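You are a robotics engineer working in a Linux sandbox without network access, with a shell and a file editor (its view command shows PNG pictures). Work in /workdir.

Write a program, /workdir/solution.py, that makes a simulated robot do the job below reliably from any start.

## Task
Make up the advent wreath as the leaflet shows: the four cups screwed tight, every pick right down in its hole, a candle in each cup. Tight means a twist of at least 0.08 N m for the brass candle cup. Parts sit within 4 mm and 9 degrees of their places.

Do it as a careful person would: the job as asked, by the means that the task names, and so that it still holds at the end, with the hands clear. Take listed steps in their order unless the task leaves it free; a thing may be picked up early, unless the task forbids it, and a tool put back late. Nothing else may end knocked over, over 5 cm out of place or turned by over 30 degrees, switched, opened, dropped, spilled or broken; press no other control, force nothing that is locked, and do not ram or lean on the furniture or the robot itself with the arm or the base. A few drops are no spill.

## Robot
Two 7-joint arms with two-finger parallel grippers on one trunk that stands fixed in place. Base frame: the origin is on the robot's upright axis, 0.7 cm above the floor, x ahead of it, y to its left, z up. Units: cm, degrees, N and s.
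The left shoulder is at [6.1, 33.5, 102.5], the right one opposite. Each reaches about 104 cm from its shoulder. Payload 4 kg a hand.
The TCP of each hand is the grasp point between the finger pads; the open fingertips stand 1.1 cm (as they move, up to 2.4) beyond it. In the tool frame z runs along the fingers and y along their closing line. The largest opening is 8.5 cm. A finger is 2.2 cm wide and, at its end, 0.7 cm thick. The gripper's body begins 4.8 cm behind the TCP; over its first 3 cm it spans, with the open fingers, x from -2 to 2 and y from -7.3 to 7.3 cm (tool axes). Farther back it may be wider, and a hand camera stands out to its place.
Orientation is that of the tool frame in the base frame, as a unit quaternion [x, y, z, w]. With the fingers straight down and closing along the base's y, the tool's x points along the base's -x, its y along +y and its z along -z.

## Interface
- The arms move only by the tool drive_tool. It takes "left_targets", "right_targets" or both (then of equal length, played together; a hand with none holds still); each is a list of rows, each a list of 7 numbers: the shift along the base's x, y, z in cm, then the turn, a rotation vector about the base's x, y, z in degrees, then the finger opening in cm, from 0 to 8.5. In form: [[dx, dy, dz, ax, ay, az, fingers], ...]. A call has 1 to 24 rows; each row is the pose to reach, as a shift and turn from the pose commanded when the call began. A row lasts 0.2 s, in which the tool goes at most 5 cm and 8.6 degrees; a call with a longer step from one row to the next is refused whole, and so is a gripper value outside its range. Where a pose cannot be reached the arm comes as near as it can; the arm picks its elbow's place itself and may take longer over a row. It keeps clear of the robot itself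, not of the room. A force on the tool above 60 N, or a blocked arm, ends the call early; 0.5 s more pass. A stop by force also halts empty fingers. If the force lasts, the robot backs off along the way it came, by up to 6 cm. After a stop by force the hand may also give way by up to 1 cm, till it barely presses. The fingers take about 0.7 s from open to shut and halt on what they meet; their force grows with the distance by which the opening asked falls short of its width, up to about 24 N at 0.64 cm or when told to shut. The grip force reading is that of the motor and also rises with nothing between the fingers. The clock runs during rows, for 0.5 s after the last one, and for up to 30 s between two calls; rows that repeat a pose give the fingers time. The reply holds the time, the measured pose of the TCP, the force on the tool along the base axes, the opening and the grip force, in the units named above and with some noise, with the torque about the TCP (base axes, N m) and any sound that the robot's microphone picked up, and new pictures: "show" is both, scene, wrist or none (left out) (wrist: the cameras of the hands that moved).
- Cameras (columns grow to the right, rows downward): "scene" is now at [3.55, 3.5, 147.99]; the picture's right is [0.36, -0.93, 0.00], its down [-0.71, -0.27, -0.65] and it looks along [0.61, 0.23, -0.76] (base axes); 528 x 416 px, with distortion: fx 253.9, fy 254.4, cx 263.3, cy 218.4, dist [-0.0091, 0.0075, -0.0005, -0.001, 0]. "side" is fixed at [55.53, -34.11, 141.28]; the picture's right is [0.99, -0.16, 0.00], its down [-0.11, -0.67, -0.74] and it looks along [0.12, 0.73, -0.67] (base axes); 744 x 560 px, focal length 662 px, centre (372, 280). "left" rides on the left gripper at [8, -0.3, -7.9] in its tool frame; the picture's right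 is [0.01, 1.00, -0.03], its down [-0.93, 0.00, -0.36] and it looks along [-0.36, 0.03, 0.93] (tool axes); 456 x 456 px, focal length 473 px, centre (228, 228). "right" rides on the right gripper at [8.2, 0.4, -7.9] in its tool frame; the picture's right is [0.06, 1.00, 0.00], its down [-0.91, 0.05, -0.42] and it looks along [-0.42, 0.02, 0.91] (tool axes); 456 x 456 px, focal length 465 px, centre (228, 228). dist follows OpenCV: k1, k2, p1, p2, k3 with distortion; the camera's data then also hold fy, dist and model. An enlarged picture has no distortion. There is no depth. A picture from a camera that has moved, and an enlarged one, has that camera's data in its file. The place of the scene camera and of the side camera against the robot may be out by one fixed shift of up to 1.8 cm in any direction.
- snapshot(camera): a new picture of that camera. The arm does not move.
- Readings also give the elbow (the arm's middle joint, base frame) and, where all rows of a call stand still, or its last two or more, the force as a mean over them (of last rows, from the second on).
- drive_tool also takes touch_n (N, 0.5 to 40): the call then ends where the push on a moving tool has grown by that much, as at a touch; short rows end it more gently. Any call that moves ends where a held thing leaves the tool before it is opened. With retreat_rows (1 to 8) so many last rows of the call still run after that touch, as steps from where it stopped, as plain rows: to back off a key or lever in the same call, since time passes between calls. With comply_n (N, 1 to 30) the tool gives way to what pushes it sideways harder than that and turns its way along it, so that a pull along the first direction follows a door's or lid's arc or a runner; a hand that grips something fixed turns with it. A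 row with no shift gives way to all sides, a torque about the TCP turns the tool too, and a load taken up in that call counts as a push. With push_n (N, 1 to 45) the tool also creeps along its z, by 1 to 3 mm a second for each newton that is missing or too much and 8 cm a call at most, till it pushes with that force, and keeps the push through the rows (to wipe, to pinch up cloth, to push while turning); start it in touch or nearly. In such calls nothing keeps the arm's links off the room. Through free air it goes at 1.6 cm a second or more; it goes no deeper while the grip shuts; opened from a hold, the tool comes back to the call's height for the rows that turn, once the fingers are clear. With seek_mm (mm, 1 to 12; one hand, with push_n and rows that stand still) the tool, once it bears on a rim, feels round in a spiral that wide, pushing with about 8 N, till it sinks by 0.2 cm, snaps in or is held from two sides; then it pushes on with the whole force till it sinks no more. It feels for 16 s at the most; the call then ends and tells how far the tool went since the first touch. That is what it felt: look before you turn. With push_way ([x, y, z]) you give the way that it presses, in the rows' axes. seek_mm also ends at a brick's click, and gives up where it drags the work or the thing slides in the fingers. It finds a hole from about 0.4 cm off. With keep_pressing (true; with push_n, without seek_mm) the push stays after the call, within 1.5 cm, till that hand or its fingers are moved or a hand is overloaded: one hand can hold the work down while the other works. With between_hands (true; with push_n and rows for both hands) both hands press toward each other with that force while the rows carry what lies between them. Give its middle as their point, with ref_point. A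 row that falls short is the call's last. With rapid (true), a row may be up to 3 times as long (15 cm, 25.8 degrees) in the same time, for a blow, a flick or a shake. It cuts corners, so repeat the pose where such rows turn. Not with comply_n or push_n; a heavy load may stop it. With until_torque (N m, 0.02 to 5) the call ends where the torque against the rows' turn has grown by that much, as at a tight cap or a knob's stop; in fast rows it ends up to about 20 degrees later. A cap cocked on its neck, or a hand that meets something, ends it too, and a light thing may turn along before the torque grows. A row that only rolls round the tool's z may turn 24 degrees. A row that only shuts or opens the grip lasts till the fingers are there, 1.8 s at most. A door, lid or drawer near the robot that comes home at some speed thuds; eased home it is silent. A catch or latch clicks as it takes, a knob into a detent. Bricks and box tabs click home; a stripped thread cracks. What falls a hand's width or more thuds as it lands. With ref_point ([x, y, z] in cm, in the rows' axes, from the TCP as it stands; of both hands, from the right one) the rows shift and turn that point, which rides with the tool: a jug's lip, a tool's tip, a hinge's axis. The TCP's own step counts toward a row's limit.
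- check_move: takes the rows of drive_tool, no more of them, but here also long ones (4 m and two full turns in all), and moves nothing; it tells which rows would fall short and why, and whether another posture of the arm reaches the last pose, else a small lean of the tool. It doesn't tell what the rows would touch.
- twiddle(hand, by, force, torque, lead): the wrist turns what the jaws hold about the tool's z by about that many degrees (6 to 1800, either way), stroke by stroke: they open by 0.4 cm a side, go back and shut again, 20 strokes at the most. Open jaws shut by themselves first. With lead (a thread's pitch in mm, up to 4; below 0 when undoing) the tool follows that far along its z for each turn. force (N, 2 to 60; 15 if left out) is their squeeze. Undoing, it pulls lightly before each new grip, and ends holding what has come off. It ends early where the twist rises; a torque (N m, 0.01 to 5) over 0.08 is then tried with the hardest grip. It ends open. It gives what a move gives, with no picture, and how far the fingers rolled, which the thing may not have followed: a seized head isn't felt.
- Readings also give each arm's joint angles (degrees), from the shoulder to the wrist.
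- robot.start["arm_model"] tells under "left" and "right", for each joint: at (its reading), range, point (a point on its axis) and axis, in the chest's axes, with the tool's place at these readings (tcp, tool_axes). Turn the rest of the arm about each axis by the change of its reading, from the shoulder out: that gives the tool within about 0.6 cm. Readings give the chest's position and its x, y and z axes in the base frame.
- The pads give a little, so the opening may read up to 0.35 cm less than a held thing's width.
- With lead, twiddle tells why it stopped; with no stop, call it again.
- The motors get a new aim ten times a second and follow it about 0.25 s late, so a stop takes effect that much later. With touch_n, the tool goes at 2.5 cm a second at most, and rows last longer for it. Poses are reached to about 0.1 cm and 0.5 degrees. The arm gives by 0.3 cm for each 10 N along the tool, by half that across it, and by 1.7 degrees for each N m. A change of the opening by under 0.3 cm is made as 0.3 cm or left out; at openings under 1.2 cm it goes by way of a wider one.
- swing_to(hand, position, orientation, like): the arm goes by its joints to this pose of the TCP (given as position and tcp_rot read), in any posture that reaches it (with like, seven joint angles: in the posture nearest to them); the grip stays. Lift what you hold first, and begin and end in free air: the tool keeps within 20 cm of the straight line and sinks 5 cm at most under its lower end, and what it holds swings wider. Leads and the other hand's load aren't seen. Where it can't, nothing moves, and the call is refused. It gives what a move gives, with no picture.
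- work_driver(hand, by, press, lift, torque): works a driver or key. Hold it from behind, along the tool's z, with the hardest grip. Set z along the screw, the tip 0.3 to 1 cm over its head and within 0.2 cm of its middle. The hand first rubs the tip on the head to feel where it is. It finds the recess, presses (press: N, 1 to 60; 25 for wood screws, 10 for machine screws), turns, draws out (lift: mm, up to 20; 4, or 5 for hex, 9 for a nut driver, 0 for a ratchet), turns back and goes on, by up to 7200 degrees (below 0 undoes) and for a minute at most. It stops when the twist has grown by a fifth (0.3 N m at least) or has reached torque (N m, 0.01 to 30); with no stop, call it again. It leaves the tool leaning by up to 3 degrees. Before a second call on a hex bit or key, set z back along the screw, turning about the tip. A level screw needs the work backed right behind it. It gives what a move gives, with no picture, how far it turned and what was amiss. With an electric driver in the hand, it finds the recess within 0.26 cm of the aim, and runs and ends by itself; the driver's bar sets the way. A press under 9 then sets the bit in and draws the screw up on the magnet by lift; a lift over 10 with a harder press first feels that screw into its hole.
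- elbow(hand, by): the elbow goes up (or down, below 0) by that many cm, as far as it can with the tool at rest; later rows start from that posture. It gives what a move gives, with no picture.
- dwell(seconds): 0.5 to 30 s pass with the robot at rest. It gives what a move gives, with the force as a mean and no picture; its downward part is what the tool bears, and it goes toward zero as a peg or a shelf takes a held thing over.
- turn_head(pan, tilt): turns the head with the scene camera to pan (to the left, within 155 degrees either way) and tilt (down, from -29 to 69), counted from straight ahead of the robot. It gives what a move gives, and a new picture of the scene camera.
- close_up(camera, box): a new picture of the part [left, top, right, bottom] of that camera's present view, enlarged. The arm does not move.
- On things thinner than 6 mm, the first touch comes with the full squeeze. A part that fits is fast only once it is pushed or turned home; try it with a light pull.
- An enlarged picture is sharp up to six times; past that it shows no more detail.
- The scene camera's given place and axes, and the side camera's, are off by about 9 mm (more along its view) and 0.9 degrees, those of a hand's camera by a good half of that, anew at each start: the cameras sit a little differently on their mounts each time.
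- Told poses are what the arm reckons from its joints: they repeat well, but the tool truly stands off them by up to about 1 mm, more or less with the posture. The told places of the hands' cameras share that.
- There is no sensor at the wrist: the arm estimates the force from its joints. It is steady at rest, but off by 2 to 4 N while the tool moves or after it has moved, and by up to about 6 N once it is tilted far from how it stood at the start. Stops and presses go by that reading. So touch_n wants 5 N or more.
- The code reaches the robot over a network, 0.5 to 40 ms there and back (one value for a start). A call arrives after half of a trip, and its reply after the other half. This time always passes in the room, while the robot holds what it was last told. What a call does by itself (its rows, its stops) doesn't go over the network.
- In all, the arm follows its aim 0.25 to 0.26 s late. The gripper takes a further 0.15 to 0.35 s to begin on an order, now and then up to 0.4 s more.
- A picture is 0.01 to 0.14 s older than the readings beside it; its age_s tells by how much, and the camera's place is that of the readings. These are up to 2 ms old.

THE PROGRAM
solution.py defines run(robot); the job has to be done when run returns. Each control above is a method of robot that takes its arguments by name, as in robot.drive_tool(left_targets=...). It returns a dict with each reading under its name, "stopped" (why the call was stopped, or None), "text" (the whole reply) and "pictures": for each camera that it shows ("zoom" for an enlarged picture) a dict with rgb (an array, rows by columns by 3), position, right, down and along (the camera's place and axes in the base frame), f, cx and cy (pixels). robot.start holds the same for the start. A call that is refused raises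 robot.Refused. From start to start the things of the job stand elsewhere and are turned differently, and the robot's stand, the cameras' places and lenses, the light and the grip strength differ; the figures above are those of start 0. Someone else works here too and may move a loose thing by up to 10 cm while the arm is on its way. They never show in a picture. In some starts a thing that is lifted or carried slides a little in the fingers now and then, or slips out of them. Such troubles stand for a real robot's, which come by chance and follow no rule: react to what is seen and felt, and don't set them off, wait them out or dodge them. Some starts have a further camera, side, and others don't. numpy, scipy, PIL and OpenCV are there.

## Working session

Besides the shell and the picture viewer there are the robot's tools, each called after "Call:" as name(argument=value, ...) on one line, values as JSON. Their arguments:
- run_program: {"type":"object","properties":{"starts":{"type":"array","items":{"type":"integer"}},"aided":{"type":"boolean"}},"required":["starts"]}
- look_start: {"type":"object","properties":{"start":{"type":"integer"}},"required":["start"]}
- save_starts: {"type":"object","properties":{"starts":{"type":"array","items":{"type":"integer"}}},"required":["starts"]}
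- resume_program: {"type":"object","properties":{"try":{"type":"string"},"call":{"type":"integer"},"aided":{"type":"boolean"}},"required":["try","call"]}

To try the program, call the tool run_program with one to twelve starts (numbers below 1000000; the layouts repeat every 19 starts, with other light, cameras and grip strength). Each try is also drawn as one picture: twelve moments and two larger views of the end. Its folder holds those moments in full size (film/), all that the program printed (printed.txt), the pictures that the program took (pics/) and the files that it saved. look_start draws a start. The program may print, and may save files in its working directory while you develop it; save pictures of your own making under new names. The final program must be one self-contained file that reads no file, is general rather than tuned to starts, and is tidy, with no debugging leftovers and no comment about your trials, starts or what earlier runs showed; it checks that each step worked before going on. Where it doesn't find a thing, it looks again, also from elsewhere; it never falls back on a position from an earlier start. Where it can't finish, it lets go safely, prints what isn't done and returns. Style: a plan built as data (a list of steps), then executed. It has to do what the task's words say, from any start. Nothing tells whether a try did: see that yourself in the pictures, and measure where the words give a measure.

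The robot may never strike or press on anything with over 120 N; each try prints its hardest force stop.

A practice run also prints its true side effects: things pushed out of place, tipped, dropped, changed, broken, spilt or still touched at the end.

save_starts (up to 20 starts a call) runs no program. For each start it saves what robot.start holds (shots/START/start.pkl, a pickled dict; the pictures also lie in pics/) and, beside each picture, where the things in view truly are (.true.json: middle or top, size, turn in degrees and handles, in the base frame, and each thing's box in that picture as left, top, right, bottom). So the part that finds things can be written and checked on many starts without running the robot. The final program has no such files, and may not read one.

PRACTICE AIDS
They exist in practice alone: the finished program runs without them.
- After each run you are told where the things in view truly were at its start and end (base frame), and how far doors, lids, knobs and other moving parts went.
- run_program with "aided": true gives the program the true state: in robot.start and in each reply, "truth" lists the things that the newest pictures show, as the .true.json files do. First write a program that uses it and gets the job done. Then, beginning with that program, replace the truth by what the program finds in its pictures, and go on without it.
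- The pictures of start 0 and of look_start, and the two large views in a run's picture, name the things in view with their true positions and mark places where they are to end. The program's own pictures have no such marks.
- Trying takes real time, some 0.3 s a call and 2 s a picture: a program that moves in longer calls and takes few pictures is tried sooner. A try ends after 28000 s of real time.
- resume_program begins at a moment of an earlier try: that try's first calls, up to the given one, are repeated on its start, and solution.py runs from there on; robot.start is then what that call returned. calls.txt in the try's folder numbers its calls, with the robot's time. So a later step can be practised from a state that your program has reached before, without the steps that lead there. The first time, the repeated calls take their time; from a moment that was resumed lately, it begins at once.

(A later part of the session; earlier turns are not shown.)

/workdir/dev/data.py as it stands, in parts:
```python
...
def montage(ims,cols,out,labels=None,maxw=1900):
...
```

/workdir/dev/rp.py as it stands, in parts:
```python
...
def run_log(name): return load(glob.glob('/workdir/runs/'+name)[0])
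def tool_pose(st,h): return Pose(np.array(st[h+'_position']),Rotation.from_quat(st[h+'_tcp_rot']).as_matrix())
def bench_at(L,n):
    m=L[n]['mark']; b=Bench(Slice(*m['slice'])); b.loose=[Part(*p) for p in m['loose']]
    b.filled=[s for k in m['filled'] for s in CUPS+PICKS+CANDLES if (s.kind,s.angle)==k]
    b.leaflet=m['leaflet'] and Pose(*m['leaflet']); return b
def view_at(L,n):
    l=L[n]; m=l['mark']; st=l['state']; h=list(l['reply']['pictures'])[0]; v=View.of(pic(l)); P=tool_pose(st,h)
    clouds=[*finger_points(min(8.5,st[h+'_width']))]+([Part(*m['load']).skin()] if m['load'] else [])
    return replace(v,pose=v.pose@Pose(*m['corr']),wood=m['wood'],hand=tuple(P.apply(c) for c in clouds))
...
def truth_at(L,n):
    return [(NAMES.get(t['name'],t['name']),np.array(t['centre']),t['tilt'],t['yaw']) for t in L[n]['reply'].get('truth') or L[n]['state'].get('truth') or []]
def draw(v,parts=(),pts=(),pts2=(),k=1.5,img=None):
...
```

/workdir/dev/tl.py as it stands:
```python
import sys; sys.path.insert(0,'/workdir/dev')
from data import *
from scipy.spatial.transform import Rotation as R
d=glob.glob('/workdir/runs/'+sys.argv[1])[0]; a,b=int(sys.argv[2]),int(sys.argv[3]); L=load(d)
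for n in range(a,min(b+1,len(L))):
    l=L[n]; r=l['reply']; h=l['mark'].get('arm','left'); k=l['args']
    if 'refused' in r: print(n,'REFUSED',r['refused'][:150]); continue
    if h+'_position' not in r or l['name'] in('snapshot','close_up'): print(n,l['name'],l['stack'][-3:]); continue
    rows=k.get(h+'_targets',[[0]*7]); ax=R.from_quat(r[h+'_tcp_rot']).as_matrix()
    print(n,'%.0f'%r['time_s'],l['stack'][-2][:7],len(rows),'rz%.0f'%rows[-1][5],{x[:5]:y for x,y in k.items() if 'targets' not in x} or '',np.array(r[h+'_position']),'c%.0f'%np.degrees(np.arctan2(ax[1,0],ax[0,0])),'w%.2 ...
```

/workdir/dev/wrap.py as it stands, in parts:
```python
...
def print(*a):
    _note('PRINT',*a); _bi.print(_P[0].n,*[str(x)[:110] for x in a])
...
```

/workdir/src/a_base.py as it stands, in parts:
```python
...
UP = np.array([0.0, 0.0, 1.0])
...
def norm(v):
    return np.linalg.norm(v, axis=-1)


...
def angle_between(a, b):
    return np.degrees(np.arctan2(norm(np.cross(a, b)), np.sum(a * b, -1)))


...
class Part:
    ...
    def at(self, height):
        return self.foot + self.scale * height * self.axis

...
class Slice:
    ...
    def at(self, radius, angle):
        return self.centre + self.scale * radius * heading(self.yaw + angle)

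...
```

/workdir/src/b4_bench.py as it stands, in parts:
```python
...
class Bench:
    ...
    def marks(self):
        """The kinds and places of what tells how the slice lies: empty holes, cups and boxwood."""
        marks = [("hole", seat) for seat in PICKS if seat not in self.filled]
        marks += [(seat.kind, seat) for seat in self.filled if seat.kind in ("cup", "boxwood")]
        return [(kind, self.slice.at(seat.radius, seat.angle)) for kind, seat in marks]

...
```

```bash
cd /workdir && f(){ awk -v a=$2 -v b=$3 '$1>=a && $1<=b' runs/$1/notes.txt | grep -v -E "relocate|slippage|FAILED|recover|swing_home|plan_regrip" | sed -E 's/ calls [0-9]+ cpu.*//; s/ +/ /g; s/-> None//' | cut -c1-170; }; f 020_start75 660 1130; echo; f 020_start76 775 920
```

```text
 666 1358.8 take ( boxwood[60.01 0.03 74.1 ] T(5.6 left [59.73 0.18 78.89]l15@-28c-28 [79.94 19.83 80.98]l15@-28c-28))  left w 1.03
 667 1358.8 DROP boxwood [73.43 16.06 88.29]
 667 1363.3 PRINT place: the boxwood slipped out of the fingers
 714 1435.9 inspect ( boxwood[67.64 1.1 73.63]) -> boxwood[67.59 1.14 74.17] 
 721 1448.4 take ( boxwood[67.59 1.14 74.17] T(5.6 left [67.31 1.29 78.96]l15@-28c-28 [79.91 19.83 80.98]l15@-28c-28))  left w 1.03
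 775 1584.5 insert ( the boxwood at 0 degrees ) -> 1.20 off [ 0.15 -0.25 0.8 ] f [ 1. -0.2 0.1]
 777 1587.0 PRINT place: the boxwood at 0 degrees may not be right down
 824 1658.7 inspect ( boxwood[77.58 21.31 79.56]<80@-39) -> boxwood[80.12 19.26 76.91] 
 830 1668.9 SLIDE boxwood 0.45
 831 1674.5 take ( boxwood[80.12 19.26 76.91] T(10.2 left [79.86 19.08 81.7 ]l15@35c35 [79.94 19.83 80.98]l15@-28c-28))  left w 0.96
 938 1908.6 PRINT place: the boxwood at 0 degrees does not go in
 943 1921.9 put_down ( [79.89 19.05 82.37]l15@35c35 [54.83 19.35 78.79]l15@35c35 [50.93 29.59 78.79]l15@35c35 [57.64 12.56 78.79]l15@35c35)  
 988 1992.8 inspect ( boxwood[77.28 21.46 79.41]<78@-39) -> boxwood[79.81 19.43 76.93] 
 995 2006.6 take ( boxwood[79.81 19.43 76.93] T(17.6 left [79.56 19.25 81.72]l15@35c35 [79.92 19.84 80.98]l15@-28c-28))  left w 0.95
1102 2237.8 PRINT place: the boxwood at 0 degrees does not go in
1107 2250.2 put_down ( [79.57 19.23 81.79]l15@35c35 [54.83 19.34 78.19]l15@35c35 [50.93 29.58 78.19]l15@35c35 [57.64 12.55 78.19]l15@35c35)  

 778 1501.1 place ( the boxwood at -90 degrees)  
 782 1507.6 inspect ( boxwood[55.58 12.85 75.29]<90@-150) -> boxwood[54.12 11.6 77.3 ]<131@-152 
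 790 1523.6 take ( boxwood[54.12 11.6 77.3 ]<131@-152 T(2.8 right [51.22 10.07 76.13]l31@28c28 [52.76 11.16 76.49]l10@-150c30))  right w 1.02
 794 1534.1 put_down ( [52.83 11.2 76.54]l10@-150c30)  
 799 1544.5 inspect ( boxwood[55.61 12.81 75.24]<90@-150) -> boxwood[53.77 11.91 77.29]<132@-150 
 807 1560.8 take ( boxwood[53.77 11.91 77.29]<132@-150 T(3.8 right [50.96 10.27 76.06]l32@30c30 [52.76 11.16 76.49]l10@-150c30))  right w 1.02
 811 1571.8 put_down ( [52.89 11.23 76.55]l10@-150c30)  
 816 1582.2 inspect ( boxwood[55.65 12.92 75.16]<90@-150) -> boxwood[53.72 12.07 77.19]<132@-149 
 824 1598.4 take ( boxwood[53.72 12.07 77.19]<132@-149 T(4.2 right [50.93 10.38 75.98]l32@31c31 [52.76 11.16 76.49]l10@-150c30))  right w 1.02
 828 1609.4 put_down ( [52.82 11.2 76.54]l10@-150c30)  
 833 1619.7 inspect ( boxwood[55.6 12.82 75.12]<90@-150) -> boxwood[53.86 11.92 77.32]<131@-150 
 841 1636.0 take ( boxwood[53.86 11.92 77.32]<131@-150 T(2.7 right [51.02 10.26 76.17]l31@30c30 [52.76 11.16 76.49]l10@-150c30))  right w 1.01
 845 1646.5 put_down ( [52.83 11.2 76.61]l10@-150c30)  
 845 1646.5 PRINT place: the boxwood does not stay as it is put down
 857 1670.7 inspect ( boxwood[53.7 11.82 77.61]<133@-150) -> boxwood[53.84 11.9 77.26]<132@-152 
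 865 1686.5 take ( boxwood[53.84 11.9 77.26]<132@-152 T(2.8 right [50.97 10.36 76.05]l32@28c28 [52.76 11.16 76.49]l10@-150c30))  right w 1.02
 869 1697.2 put_down ( [52.79 11.18 76.57]l10@-150c30)  
 874 1707.5 inspect ( boxwood[55.65 12.78 75.17]<90@-150) -> boxwood[53.88 11.96 77.37]<131@-151 
 882 1723.7 take ( boxwood[53.88 11.96 77.37]<131@-151 T(2.7 right [51.02 10.34 76.2 ]l31@29c29 [52.76 11.16 76.49]l10@-150c30))  right w 1.02
 886 1734.0 put_down ( [52.8 11.18 76.61]l10@-150c30)  
 891 1744.4 inspect ( boxwood[55.67 12.74 75.25]<90@-150) -> boxwood[52.9 10.86 78. ]<154@-166 
 894 1755.5 PRINT place: the boxwood has been moved
 906 1776.5 inspect ( boxwood[52.9 10.86 78. ]<154@-166) -> boxwood[53.61 11.73 77.48]<133@-149 
 913 1790.6 SLIDE boxwood 0.89
 914 1796.0 PRINT place: the boxwood has slid in the fingers
 919 1806.5 put_down ( [50.86 10.04 77.1 ]l33@31c31 [52.14 10.77 76.95]l33@31c31 [51.6 16.81 76.95]l33@31c31)  
```

```bash
cd /workdir/dev && cat > t1.py <<'E'
from rp import *
ims=[];lab=[]
for r,a,z in (('020_start75',668,674),('020_start75',722,726),('020_start75',820,824),('020_start76',779,790)):
  L=run_log(r)
  for k in [k for k in range(a,z+1) if L[k]['name']=='snapshot'][-4:]:
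    b=bench_at(L,k+1); v=view_at(L,k)
    ims.append(draw(v,b.loose+b.seated,[p for _,p in b.marks()],k=.83)); lab.append(f"{k} {L[k]['stack'][-4:-2]}")
montage(ims,5,'/workdir/v/a.png',lab)
L=run_log('020_start75'); last=None
for n in range(660,len(L)):
    T=[(t[1],t[2]) for t in truth_at(L,n) if t[0]=='boxwood']; k=sum(t[0][2]<60 for t in T)
    if k!=last or n in (668,777,824): print(n,L[n]['stack'][-4:],T); last=k
for r in ('020_start76','020_start90','019_start67','018_start54'):
  L=run_log(r); print(r,sorted({t[2] for n,l in enumerate(L) if 'inspect' in l['stack'] for t in truth_at(L,n) if t[0]=='boxwood'}),sorted({t[2] for n,l in enumerate(L) if 'inspect' in l['stack'] for t in truth_at(L,n) if t[0]=='cone'}))
E
python3 t1.py; grep -h "insert" ../runs/020*/notes.txt | sed -E 's/.*the (\w+) at.*-> ([-0-9.]+) .*calls ([0-9]+).*/\1 \2 \3/' | grep -v FAIL | sort | awk '{a[$1]=a[$1]" "$2"/"$3} END{for(k in a) print k,a[k]}'
```

```text
660 ['grip', 'travel', 'move', 'follow'] [(array([60.1, -0.1, 76.5]), 0), (array([67.5,  0.8, 76.5]), 0), (array([74.9,  1.7, 76.5]), 0), (array([82.3,  2.5, 76.5]), 0)]
667 ['sight_seat', 'travel', 'move', 'follow'] [(array([-0.7, 47.2,  1.9]), 180), (array([67.6,  0.9, 76.5]), 7), (array([74.9,  1.7, 76.5]), 0), (array([82.3,  2.5, 76.5]), 0)]
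668 ['empty_hand', 'let_go', 'fingers', 'follow'] [(array([-0.7, 47.2,  1.9]), 180), (array([67.6,  0.9, 76.5]), 7), (array([74.9,  1.7, 76.5]), 0), (array([82.3,  2.5, 76.5]), 0)]
777 ['release_into', 'let_go', 'move', 'follow'] [(array([-0.7, 47.2,  1.9]), 180), (array([79.8, 19.5, 79.7]), 55), (array([74.9,  1.7, 76.5]), 0), (array([82.3,  2.6, 76.5]), 0)]
824 ['inspect', 'look_at', 'look', 'picture'] [(array([-0.7, 47.2,  1.9]), 180), (array([79.8, 19.5, 79.7]), 55), (array([74.9,  1.7, 76.5]), 0), (array([82.3,  2.6, 76.5]), 0)]
1214 ['put_down', 'let_go', 'move', 'follow'] [(array([-0.7, 47.2,  1.9]), 180), (array([79.2, 19.9, 79.7]), 55), (array([43.3, 19.2, 46. ]), 70), (array([82.3,  2.6, 76.5]), 0)]
1764 ['put_down', 'let_go', 'move', 'follow'] [(array([-0.7, 47.2,  1.9]), 180), (array([79.3, 20. , 79.7]), 55), (array([58. , 49. ,  1.9]), 180), (array([18.9, 43.2,  1.3]), 90)]
020_start76 [0, 101, 127] [0, 2, 3, 90]
020_start90 [0, 6] [0, 3, 4]
019_start67 [0, 1, 4, 5, 8, 90, 127] [0, 1]
018_start54 [0, 1, 6, 7, 127] [0]
boxwood  1.20/52 1.29/51 1.85/7 1.87/7 1.89/7 1.89/7 1.89/7 1.89/8 1.92/7 1.92/8 1.94/8 1.95/8
ball  1.84/10 1.84/8 1.90/12 1.91/8 1.91/8 1.93/8 1.94/8 2.10/40
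candle  1.90/8 1.91/9 1.91/9 1.92/9 1.93/9 1.95/9 1.95/9 1.98/9
cup  0.43/14 0.45/16 0.45/8 0.46/7 0.47/10 0.47/7 0.48/14 0.48/7 0.48/8 0.48/8 0.48/8 0.49/11 0.49/8 0.50/8 0.51/12 0.52/12
cone  0.90/8 1.86/50 1.87/8 1.91/10 1.92/12 1.92/8 1.93/8 1.94/8
```

View /workdir/v/a.png

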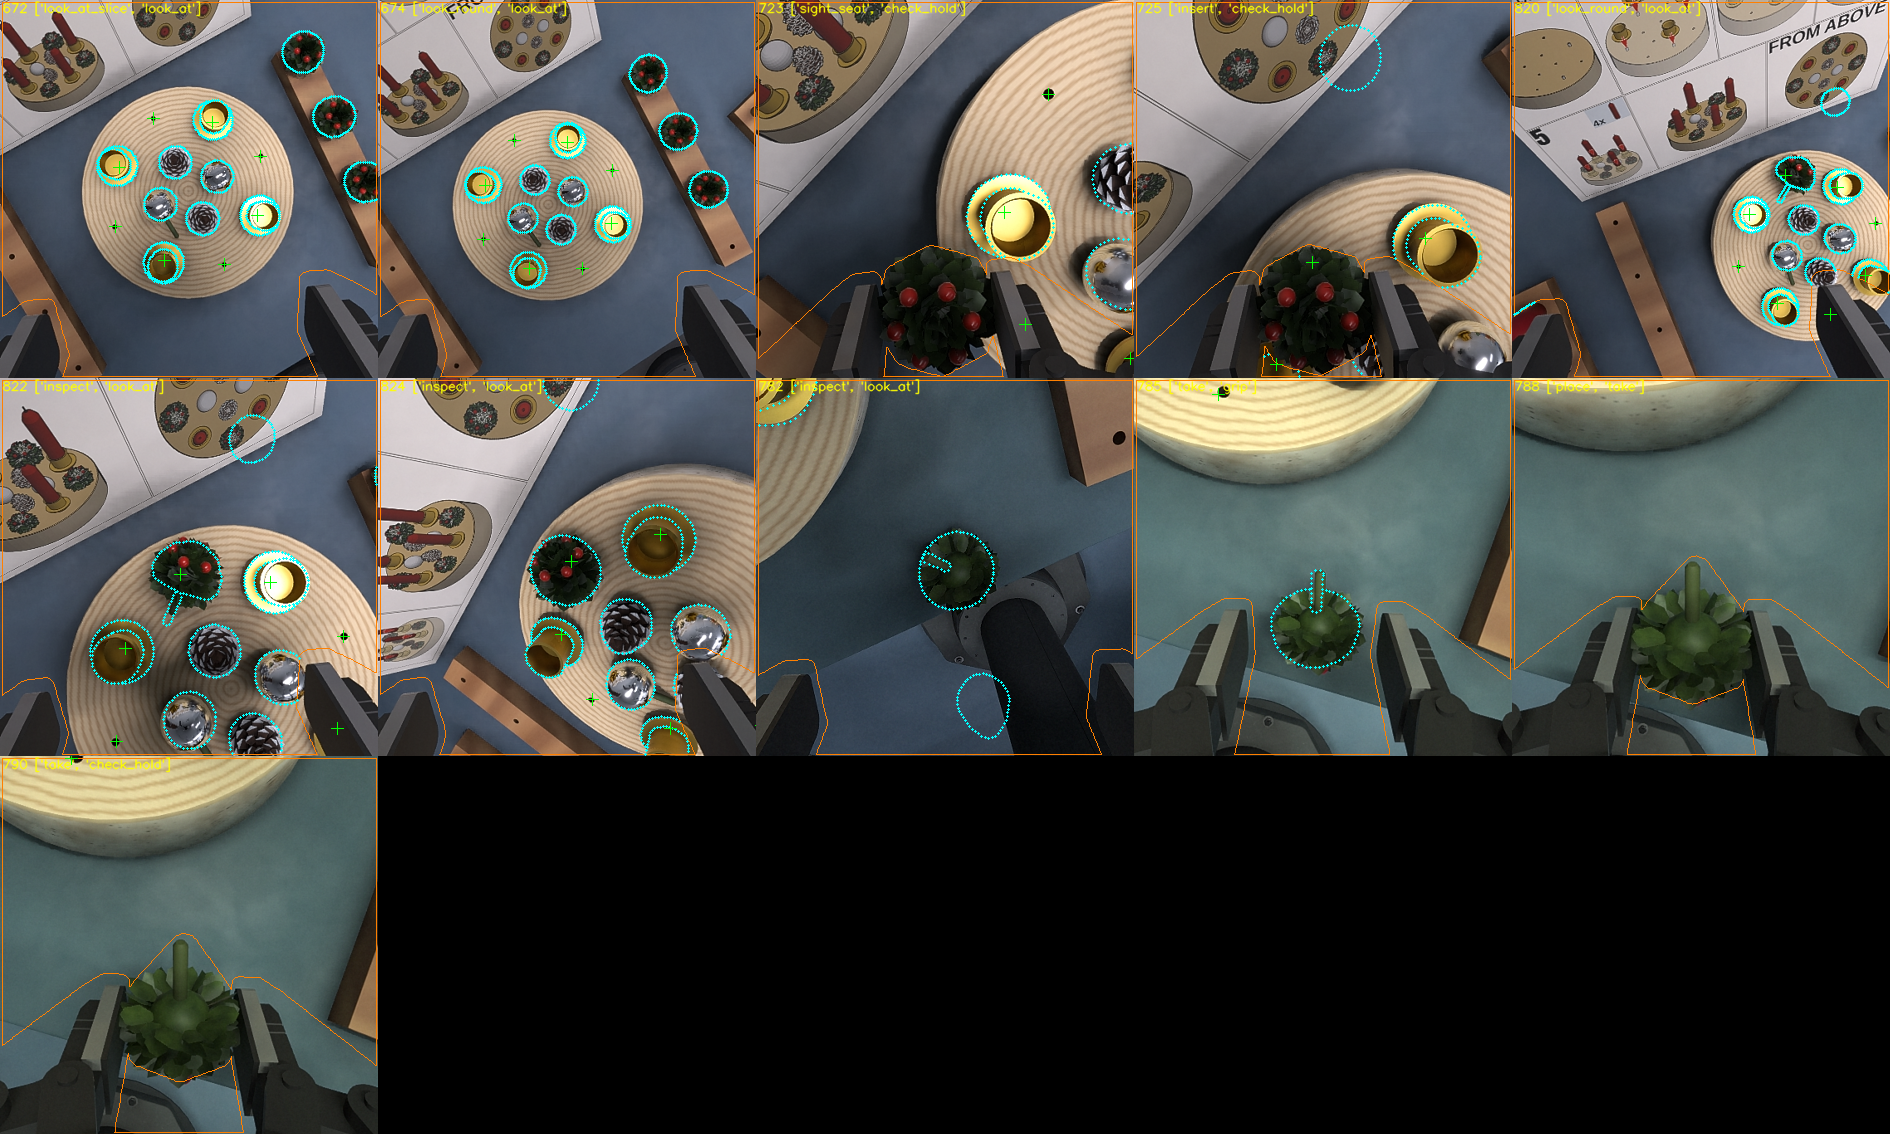

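```bash
cd /workdir && grep -E "SLIDE|slippage.*-> (0\.[2-9]|[1-9])" runs/020_start76/notes.txt | cut -c1-90 | head -12; cd dev; python3 tl.py 020_start75 520 527 | cut -c1-140; cat > t1.py <<'E'
from rp import *
for r,n in (('020_start73',67),('019_start69',209),('019_start67',224),('018_start54',272)):
    L=run_log(r); p=min(bench_at(L,n).loose,key=lambda p:norm(p.middle-tool_pose(L[n]['state'],L[n]['mark']['arm']).place))
    print(r,p.at(1.6),angle_between(p.axis,UP).round(),[min([t[1:3] for t in truth_at(L,k) if t[0]=='cup'],key=lambda t:norm(t[0]-p.middle)) for k in (n-4,n-2,n,n+4)])
L=run_log('020_start75')
for n in range(521,529): print(n,L[n]['stack'][-4:],L[n]['mark']['arm'],L[n]['state']['left_joint angles'],L[n]['state']['right_joint angles'])
E
python3 t1.py; python3 ti.py '020*' 6 | grep -v "^    " | cut -c1-150
```

```text
  71  131.6 SLIDE cup 0.87
  72  136.9 slippage (  cup[66.12 16.4  81.28]) -> 0.90  calls 0 cpu 0.0
 228  439.2 SLIDE cup 0.62
 229  444.3 slippage (  cup[49.5  26.61 76.92]) -> 0.70  calls 0 cpu 0.0
 249  478.0 SLIDE cup 0.66
 250  483.3 slippage (  cup[49.6  26.65 77.01]) -> 0.70  calls 0 cpu 0.0
 270  516.9 SLIDE cup 0.75
 271  522.0 slippage (  cup[45.75 33.17 76.96]) -> 0.80  calls 0 cpu 0.0
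 531 1008.4 SLIDE cone 0.44
 532 1013.5 slippage (  cone[55.85 12.83 78.19]<90@-150) -> 0.40  calls 0 cpu 0.0
 596 1146.6 SLIDE ball 0.66
 597 1151.7 slippage (  ball[54.13 34.5  77.4 ]) -> 0.60  calls 0 cpu 0.0
520 1045 move 4 rz0  [68.91 16.78 86.1 ] c71 w3.84 [-1.2 -1.3  0.6] tz-0.10  
521 1049 move 15 rz-32  [ 68.33  13.49 101.81] c39 w8.51 [-0.5 -1.1  1.3] tz-0.01  
522 snapshot ['look_at', 'look', 'picture']
523 1055 move 16 rz-38  [ 35.99 -33.53 105.49] c-0 w8.51 [-1.3  0.   0.1] tz-0.01  
524 REFUSED it found no way there; nothing moved
525 REFUSED it found no way there; nothing moved
526 1069 go_home 1 rz0 {'hand': 'right', 'posit': [36.11, -33.52, 105.48], 'orien': [0.9990482215818577, 6.117406033770388e-17, 0.0436193873
527 1073 move 17 rz38  [ 67.32  11.68 100.96] c38 w8.51 [-1.3 -1.2  0.7] tz0.01  
020_start73 [52.27 16.17 74.87] 0.0 [(array([52.3, 16.2, 75. ]), 0), (array([52.3, 16.2, 75. ]), 0), (array([52.4, 21.9, 75. ]), 0), (array([52.4, 23.3, 75. ]), 0)]
019_start69 [54.75 -7.34 75.19] 0.0 [(array([54.8, -7.3, 75.2]), 0), (array([54.8, -7.3, 75.2]), 0), (array([52.2, -2.3, 75.2]), 0), (array([51.9, -1.9, 75.2]), 0)]
019_start67 [50.84 21.89 75.69] 0.0 [(array([51. , 21.8, 75.6]), 0), (array([51. , 21.8, 75.6]), 0), (array([47.3, 25.9, 75.6]), 0), (array([47.3, 25.9, 75.6]), 0)]
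018_start54 [51.33 15.69 74.82] 0.0 [(array([51.4, 15.7, 75. ]), 0), (array([51.4, 15.7, 75. ]), 0), (array([51.5, 20.2, 75. ]), 0), (array([51.5, 24.5, 75. ]), 0)]
521 ['look_at', 'travel', 'move', 'follow'] right [11.6, -4.2, 11.6, 109.1, 1.1, 70.0, -0.2] [45.6, 55.1, 37.0, 32.3, 145.4, -74.3, -167.7]
522 ['look_at_slice', 'look_at', 'look', 'picture'] right [11.6, -4.2, 11.6, 109.1, 1.1, 70.0, -0.2] [45.6, 55.1, 37.0, 32.3, 145.4, -74.3, -167.7]
523 ['go_home', 'travel', 'move', 'follow'] right [11.6, -4.2, 11.6, 109.1, 1.1, 70.0, -0.2] [86.9, 25.4, 120.4, 110.8, 154.6, -79.3, -140.6]
524 ['place', 'use', 'go_home', 'swing_home'] right [11.6, -4.2, 11.6, 109.1, 1.1, 70.0, -0.2] [86.9, 25.4, 120.4, 110.8, 154.6, -79.3, -140.6]
525 ['carry_out', 'recover', 'go_home', 'swing_home'] right [11.6, -4.2, 11.6, 109.1, 1.1, 70.0, -0.2] [86.9, 25.4, 120.4, 110.8, 154.6, -79.3, -140.6]
526 ['carry_out', 'recover', 'go_home', 'swing_home'] right [11.6, -4.2, 11.6, 109.1, 1.1, 70.0, -0.2] [2.8, -4.2, 3.9, 109.2, 0.0, 70.0, 0.9]
527 ['look_at', 'travel', 'move', 'follow'] right [11.6, -4.2, 11.6, 109.1, 1.1, 70.0, -0.2] [30.2, 43.8, -12.0, 57.7, 10.3, 47.5, -3.1]
528 ['look_at_slice', 'look_at', 'look', 'picture'] right [11.6, -4.2, 11.6, 109.1, 1.1, 70.0, -0.2] [30.2, 43.8, -12.0, 57.7, 10.3, 47.5, -3.1]
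020_start73 392 the cup at 135 degrees tilt 15 in-hand err [(array([ 0.23, -0.01, -0.  ]), 2)]
020_start73 570 the cone at 180 degrees tilt 45 in-hand err [(array([-0.  , -0.17, -0.07]), 6)]
020_start73 760 the ball at 90 degrees tilt 10 in-hand err [(array([ 0.09, -0.04, -0.02]), 0)]
020_start73 cup4 cup5 cup4 cup7 con5 con52 con4 bal4 bal6 box4 box3 box3 box3 can5 can5 can4 can5
020_start75 59 the cup at -45 degrees tilt 15 in-hand err []
020_start75 272 the cup at -135 degrees tilt 0 in-hand err [(array([ 0.2 , -0.09,  0.19]), 1)]
020_start75 369 the cup at 135 degrees tilt 0 in-hand err [(array([ 0.22, -0.07,  0.17]), 0)]
020_start75 510 the cone at 180 degrees tilt 50 in-hand err [(array([ 0.05, -0.11, -0.16]), 4)]
020_start75 615 the ball at 90 degrees tilt 0 in-hand err [(array([ 0.09, -0.17, -0.01]), 5)]
020_start75 727 the boxwood at 0 degrees tilt 15 in-hand err [(array([ 0.05, -0.19, -0.27]), 5)]
020_start75 837 the boxwood at 0 degrees tilt 15 in-hand err [(array([0.26, 0.69, 0.38]), 56)]
020_start75 1001 the boxwood at 0 degrees tilt 15 in-hand err [(array([0.31, 0.6 , 0.22]), 56)]
020_start75 1376 the boxwood at 0 degrees tilt 15 in-hand err [(array([-0.27,  0.24,  0.2 ]), 55)]
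020_start75 1540 the boxwood at 0 degrees tilt 15 in-hand err [(array([-0.41,  0.14,  0.28]), 56)]
020_start75 1822 the boxwood at 0 degrees tilt 15 in-hand err [(array([-0.44,  0.08,  0.25]), 55)]
020_start75 cup7 cup4 cup6 cup6 con4 con6 bal4 bal20 box26 box52 box52 box52 box52 box52
020_start76 537 the cone at 180 degrees tilt 50 in-hand err [(array([ 0.05,  0.4 , -0.16]), 0)]
020_start76 cup4 cup3 cup5 cup3 con4 con24 bal5 bal3 box3 box3 box3
020_start90 381 the cup at 135 degrees tilt 20 in-hand err [(array([0.06, 0.02, 0.1 ]), 0)]
020_start90 653 the boxwood at 90 degrees tilt 10 in-hand err [(array([ 0.04, -0.12, -0.12]), 5)]
020_start90 cup4 cup4 cup3 cup8 con4 con4 bal4 bal4 box4 box25 box4 box4 can5 can5 can5 can5
```

```bash
cd /workdir && cat build.sh && wc -l src/*.py && cat src/a_base.py
```

```text
#!/bin/bash
# usage: build.sh [extra files]
cd /workdir; for f in src/*.py "$@"; do cat $f; echo; done | sed -e :a -e '/^\n*$/{$d;N;ba' -e '}' > solution.py; python3 -m py_compile solution.py && wc -l solution.py
  326 src/a_base.py
  120 src/b1_view.py
  134 src/b2_slice.py
  179 src/b3_parts.py
  145 src/b4_bench.py
  189 src/c_arm.py
  266 src/d_grips.py
  428 src/e_job.py
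 1787 total
"""Makes up the advent wreath: cups screwed on, picks pushed home, candles set in.

Units are cm, degrees, N and N m; places are in the robot's base frame.
"""
from contextlib import closing
from copy import copy
from dataclasses import dataclass, field, replace
from functools import cached_property, partial
from itertools import product
from statistics import median_high

import cv2
import numpy as np
from scipy.optimize import least_squares
from scipy.spatial.transform import Rotation

# ---------------------------------------------------------------- the kit
# Its proportions for a slice of 22 cm; the true size is measured at the start.
SLICE_RADIUS, SLICE_THICKNESS = 11.0, 5.0
INNER_RING, OUTER_RING, STUD_RING = 3.1, 8.4, 7.6
HOLE_RADIUS, HOLE_DEPTH = 0.27, 2.0
STUD_HEIGHT, THREAD_LENGTH, THREAD_PITCH = 0.8, 0.35, 0.1
CUP_HEIGHT, CUP_DEPTH, FLANGE_HEIGHT = 3.2, 2.0, 1.15
RACK_HEIGHT = 2.6
LEAFLET_WIDTH, LEAFLET_HEIGHT, LEAFLET_LEAN = 42.0, 28.0, 24.0


@dataclass(frozen=True)
class Shape:
    pieces: tuple       # convex pieces from the foot up: a material and its (height, radius) steps
    grip_height: float
    grip_width: float
    rests: tuple        # its axis's angles from upright when it lies on a table


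STEM = ("leaf", ((0, 0.25), (2.2, 0.25)))
SHAPES = {
    "cup": Shape((("brass", ((0, 1.1), (0.55, 1.1))),
                  ("brass", ((0.55, 1.1), (0.85, 1.95), (1.15, 2.0))),
                  ("brass", ((1.15, 1.35), (3.2, 1.4)))), 2.1, 2.7, (105, 45, 175)),
    "ball": Shape((STEM, ("silver", ((2.3, 0.25), (2.42, 0.61), (2.77, 1.13), (3.3, 1.48),
                                     (3.9, 1.6), (4.5, 1.48), (5.03, 1.13), (5.38, 0.61),
                                     (5.5, 0.0)))), 3.9, 3.17, (69,)),
    "cone": Shape((STEM, ("frost", ((2.2, 0.25), (2.4, 1.2), (3.0, 1.55), (3.7, 1.62), (4.9, 1.2),
                                    (5.8, 0.6), (6.1, 0.0)))), 3.8, 2.95, (90, 119)),
    "boxwood": Shape((STEM, ("leaf", ((2.2, 0.25), (2.6, 1.9), (3.1, 2.2), (3.9, 2.1),
                                      (4.9, 1.45), (5.4, 0.4)))), 3.8, 4.3, (90, 127, 170)),
    "candle": Shape((("wax", ((0, 0.95), (0.2, 1.08), (2.0, 1.08))),
                     ("wax", ((2.0, 1.08), (9.8, 1.08), (10.6, 0.6), (11.0, 0.1)))),
                    7.2, 2.16, (90,)),
}


@dataclass(frozen=True)
class Seat:
    """The place of one part on the slice."""
    kind: str
    radius: float
    angle: float        # from the side that faces the leaflet, toward the left
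    height: float       # of the part's foot over the slice's top
    depth: float        # how far the part goes into or onto its seat

    def __str__(self):
        return f"the {self.kind} at {self.angle} degrees"


# ---------------------------------------------------------------- the plan
CUPS = [Seat("cup", STUD_RING, angle, 0.0, STUD_HEIGHT) for angle in (-45, 45, -135, 135)]
PICKS = [Seat(kind, ring, angle, -HOLE_DEPTH, HOLE_DEPTH)
         for kind, ring, angles in (("cone", INNER_RING, (0, 180)),
                                    ("ball", INNER_RING, (-90, 90)),
                                    ("boxwood", OUTER_RING, (0, 90, -90, 180)))
         for angle in angles]
CANDLES = [Seat("candle", STUD_RING, cup.angle, CUP_HEIGHT - CUP_DEPTH, CUP_DEPTH) for cup in CUPS]

# Each step names a method of Job and its arguments.
PLAN = [("find_slice",),
        ("gauge_slice", "left"),
        ("gauge_slice", "right"),
        ("survey",),
        *[(action, seat) for seat in CUPS for action in ("place", "tighten")],
        *[("place", seat) for seat in PICKS + CANDLES],
        ("check_wreath",)]

# ---------------------------------------------------------------- the robot
UPPER_ARM, FOREARM, WRIST_TO_TCP = 42.1, 31.4, 31.0
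NEAREST_WRIST, FARTHEST_WRIST = 29.0, 71.5
MAX_OPENING = 8.5
WORK_HEIGHT = 80.0      # of things on a common table; it only sizes the first look
UP = np.array([0.0, 0.0, 1.0])


class Setback(Exception):
    """A step went wrong in a way that a fresh look and another try may mend."""


# ---------------------------------------------------------------- geometry
def norm(v):
    return np.linalg.norm(v, axis=-1)


def unit(v):
    return v / norm(v)[..., None]


def wrap(angle, period=360.0):
    return (angle + period / 2) % period - period / 2


def heading(azimuth):
    a = np.radians(azimuth)
    return np.stack([np.cos(a), np.sin(a), np.zeros_like(a)], -1)


def azimuth_of(v):
    return np.degrees(np.arctan2(v[..., 1], v[..., 0]))


def circle(radius, count):
    return radius * heading(np.arange(count) * 360 / count)


def angle_between(a, b):
    return np.degrees(np.arctan2(norm(np.cross(a, b)), np.sum(a * b, -1)))


def turn(rotvec):
    return Rotation.from_rotvec(rotvec, degrees=True).as_matrix()


def rotvec_of(matrix):
    return Rotation.from_matrix(matrix).as_rotvec(degrees=True)


def swing(a, b):
    """The rotation vector that takes direction a to direction b by the shortest way."""
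    axis = np.cross(a, b)
    return axis / max(norm(axis), 1e-9) * angle_between(a, b)


def tool_axes(azimuth, tilt=0.0, roll=0.0):
    """Fingers down with the camera toward the azimuth, then leaning that way, then rolled."""
    return Rotation.from_euler("ZYZ", [azimuth, 180 - tilt, 180 + roll], degrees=True).as_matrix()


@dataclass(frozen=True)
class Pose:
    place: np.ndarray
    axes: np.ndarray

    def __matmul__(self, other):
        return Pose(self.apply(other.place), self.axes @ other.axes)

    def apply(self, points):
        return points @ self.axes.T + self.place

    def inverse(self):
        return Pose(-self.place @ self.axes, self.axes.T)

    def shifted(self, by):
        return Pose(self.place + by, self.axes)

    def turned(self, rotvec, pivot):
        matrix = turn(rotvec)
        return Pose(pivot + matrix @ (self.place - pivot), matrix @ self.axes)

    def is_near(self, other, distance=12.0, angle=20.0):
        gap = self.inverse() @ other
        return norm(gap.place) < distance and norm(rotvec_of(gap.axes)) < angle

    @property
    def lean(self):
        return angle_between(self.axes[:, 2], -UP)

    @property
    def wrist(self):
        return self.place - WRIST_TO_TCP * self.axes[:, 2]


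@dataclass(eq=False)
class Part:
    kind: str
    scale: float
    foot: np.ndarray
    axis: np.ndarray = field(default_factory=UP.copy)

    @property
    def pieces(self):
        return [(material, self.scale * np.array(steps))
                for material, steps in SHAPES[self.kind].pieces]

    @property
    def profile(self):
        return np.vstack([steps for _, steps in self.pieces])

    @property
    def radius(self):
        return self.profile[:, 1].max()

    @property
    def width(self):
        return self.scale * SHAPES[self.kind].grip_width

    @property
    def middle(self):
        """The point on the axis that the fingers close on."""
        return self.at(SHAPES[self.kind].grip_height)

    @property
    def anchors(self):
        """Points on the axis, enough of them to stand for the whole body."""
        return [self.at(h) for h in (2, 4.5, 7, 9.5)] if self.kind == "candle" else [self.middle]

    @property
    def lowest(self):
        return self.rings(32)[..., 2].min()

    @property
    def upright(self):
        return angle_between(self.axis, UP) < 15

    @property
    def leeway(self):
        """How much wider than the part the fingers open; a fallen part may lie in a tight spot."""
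        return 1.6 if self.upright else 0.8

    @property
    def unseen_slide(self):
        """How far the part may slide in the fingers unseen; plain wax gives no sign of it."""
        return 3.0 if self.kind == "candle" else 0.0

    def at(self, height):
        return self.foot + self.scale * height * self.axis

    def moved(self, pose):
        return Part(self.kind, self.scale, pose.apply(self.foot), pose.axes @ self.axis)

    def shifted(self, by):
        return replace(self, foot=self.foot + by)

    def put_on(self, spot):
        """The part, leaning as it does, on that spot of a table."""
        return self.shifted(spot - np.r_[self.skin().mean(axis=0)[:2], self.lowest])

    def stood_up(self):
        return Part(self.kind, self.scale, self.middle - norm(self.middle - self.foot) * UP)

    def rings(self, count, profile=None):
        """Points round the part's surface: one ring for each step of the profile."""
        height, radius = (self.profile if profile is None else profile).T[..., None, None]
        round_about = circle(1.0, count) @ turn(swing(UP, self.axis)).T
        return self.foot + height * self.axis + radius * round_about

    def skin(self, count=8):
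        height, radius = self.profile.T
        steps = np.union1d(height, np.arange(0, height[-1], 12 / count))
        return self.rings(count, np.c_[steps, np.interp(steps, height, radius)]).reshape(-1, 3)

    def distance(self, points):
        """How far the points are from the part; below 0 inside it."""
        along = (points - self.foot) @ self.axis
        out = norm(points - self.foot - along[..., None] * self.axis)
        profile = self.profile
        return np.min([cylinder_distance(out, along, (r0 + r1) / 2, h0, h1)
                       for (h0, r0), (h1, r1) in zip(profile, profile[1:])], axis=0)


def cylinder_distance(out, along, radius, low, high):
    side, end = out - radius, np.maximum(low - along, along - high)
    return np.hypot(np.maximum(side, 0), np.maximum(end, 0)) + np.minimum(np.maximum(side, end), 0)


@dataclass(frozen=True)
class Slice:
    centre: np.ndarray      # of the top face
    yaw: float              # toward hole number 0 of either ring
    scale: float

    def at(self, radius, angle):
        return self.centre + self.scale * radius * heading(self.yaw + angle)

    def seated(self, seat):
        """The part as it is to stand in that seat."""
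        foot = self.at(seat.radius, seat.angle) + self.scale * seat.height * UP
        return Part(seat.kind, self.scale, foot)

    def is_under(self, point):
        return norm((point - self.centre)[:2]) < self.radius

    @property
    def holes(self):
        return np.vstack([self.at(ring, 90.0 * np.arange(4)) for ring in (INNER_RING, OUTER_RING)])

    @property
    def radius(self):
        return self.scale * SLICE_RADIUS

    @property
    def table_height(self):
        return self.centre[2] - self.scale * SLICE_THICKNESS


def fingertip_reach(opening):
    """How far the fingertips stand beyond the TCP."""
    return np.sqrt(32.66 - (opening / 2 - 0.6) ** 2) - 3.315


def finger_points(opening):
    """A cloud of points on each of the two fingers, in the tool frame."""
    tip, gap = fingertip_reach(opening), opening / 2
    sections = ((0, 0.7, 1.1), (0.7, 1.2, 1.1), (1.6, 1.45, 1.1), (2.6, 1.55, 1.1),
                (3.6, 1.8, 1.2), (4.6, 2.9, 1.4), (6.0, 3.2, 1.6))
    return np.array([[(x * half_width, side * (gap + y * thickness), tip - back)
                      for (back, thickness, half_width), x, y
                      in product(sections, (-1, 0, 1), (0, 1))] for side in (-1, 1)])


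def hand_points(opening):
    """Points on the fingers, the gripper's body, the camera and the wrist, in the tool frame."""
    body = product((-2, 2), (-7, -4.5, -2, 0, 2, 4.5, 7), (-5, -8))
    camera = product((5, 7.5, 10), (-2.2, 0, 2.2), (-7, -10.5))
    wrist = [circle(radius, 8) + z * UP
             for z, radius in ((-9, 4.5), (-13, 6.5), (-18, 7.5), (-25, 5), (-31, 5))]
    return np.vstack([*finger_points(opening), *body, *camera, *wrist])
```

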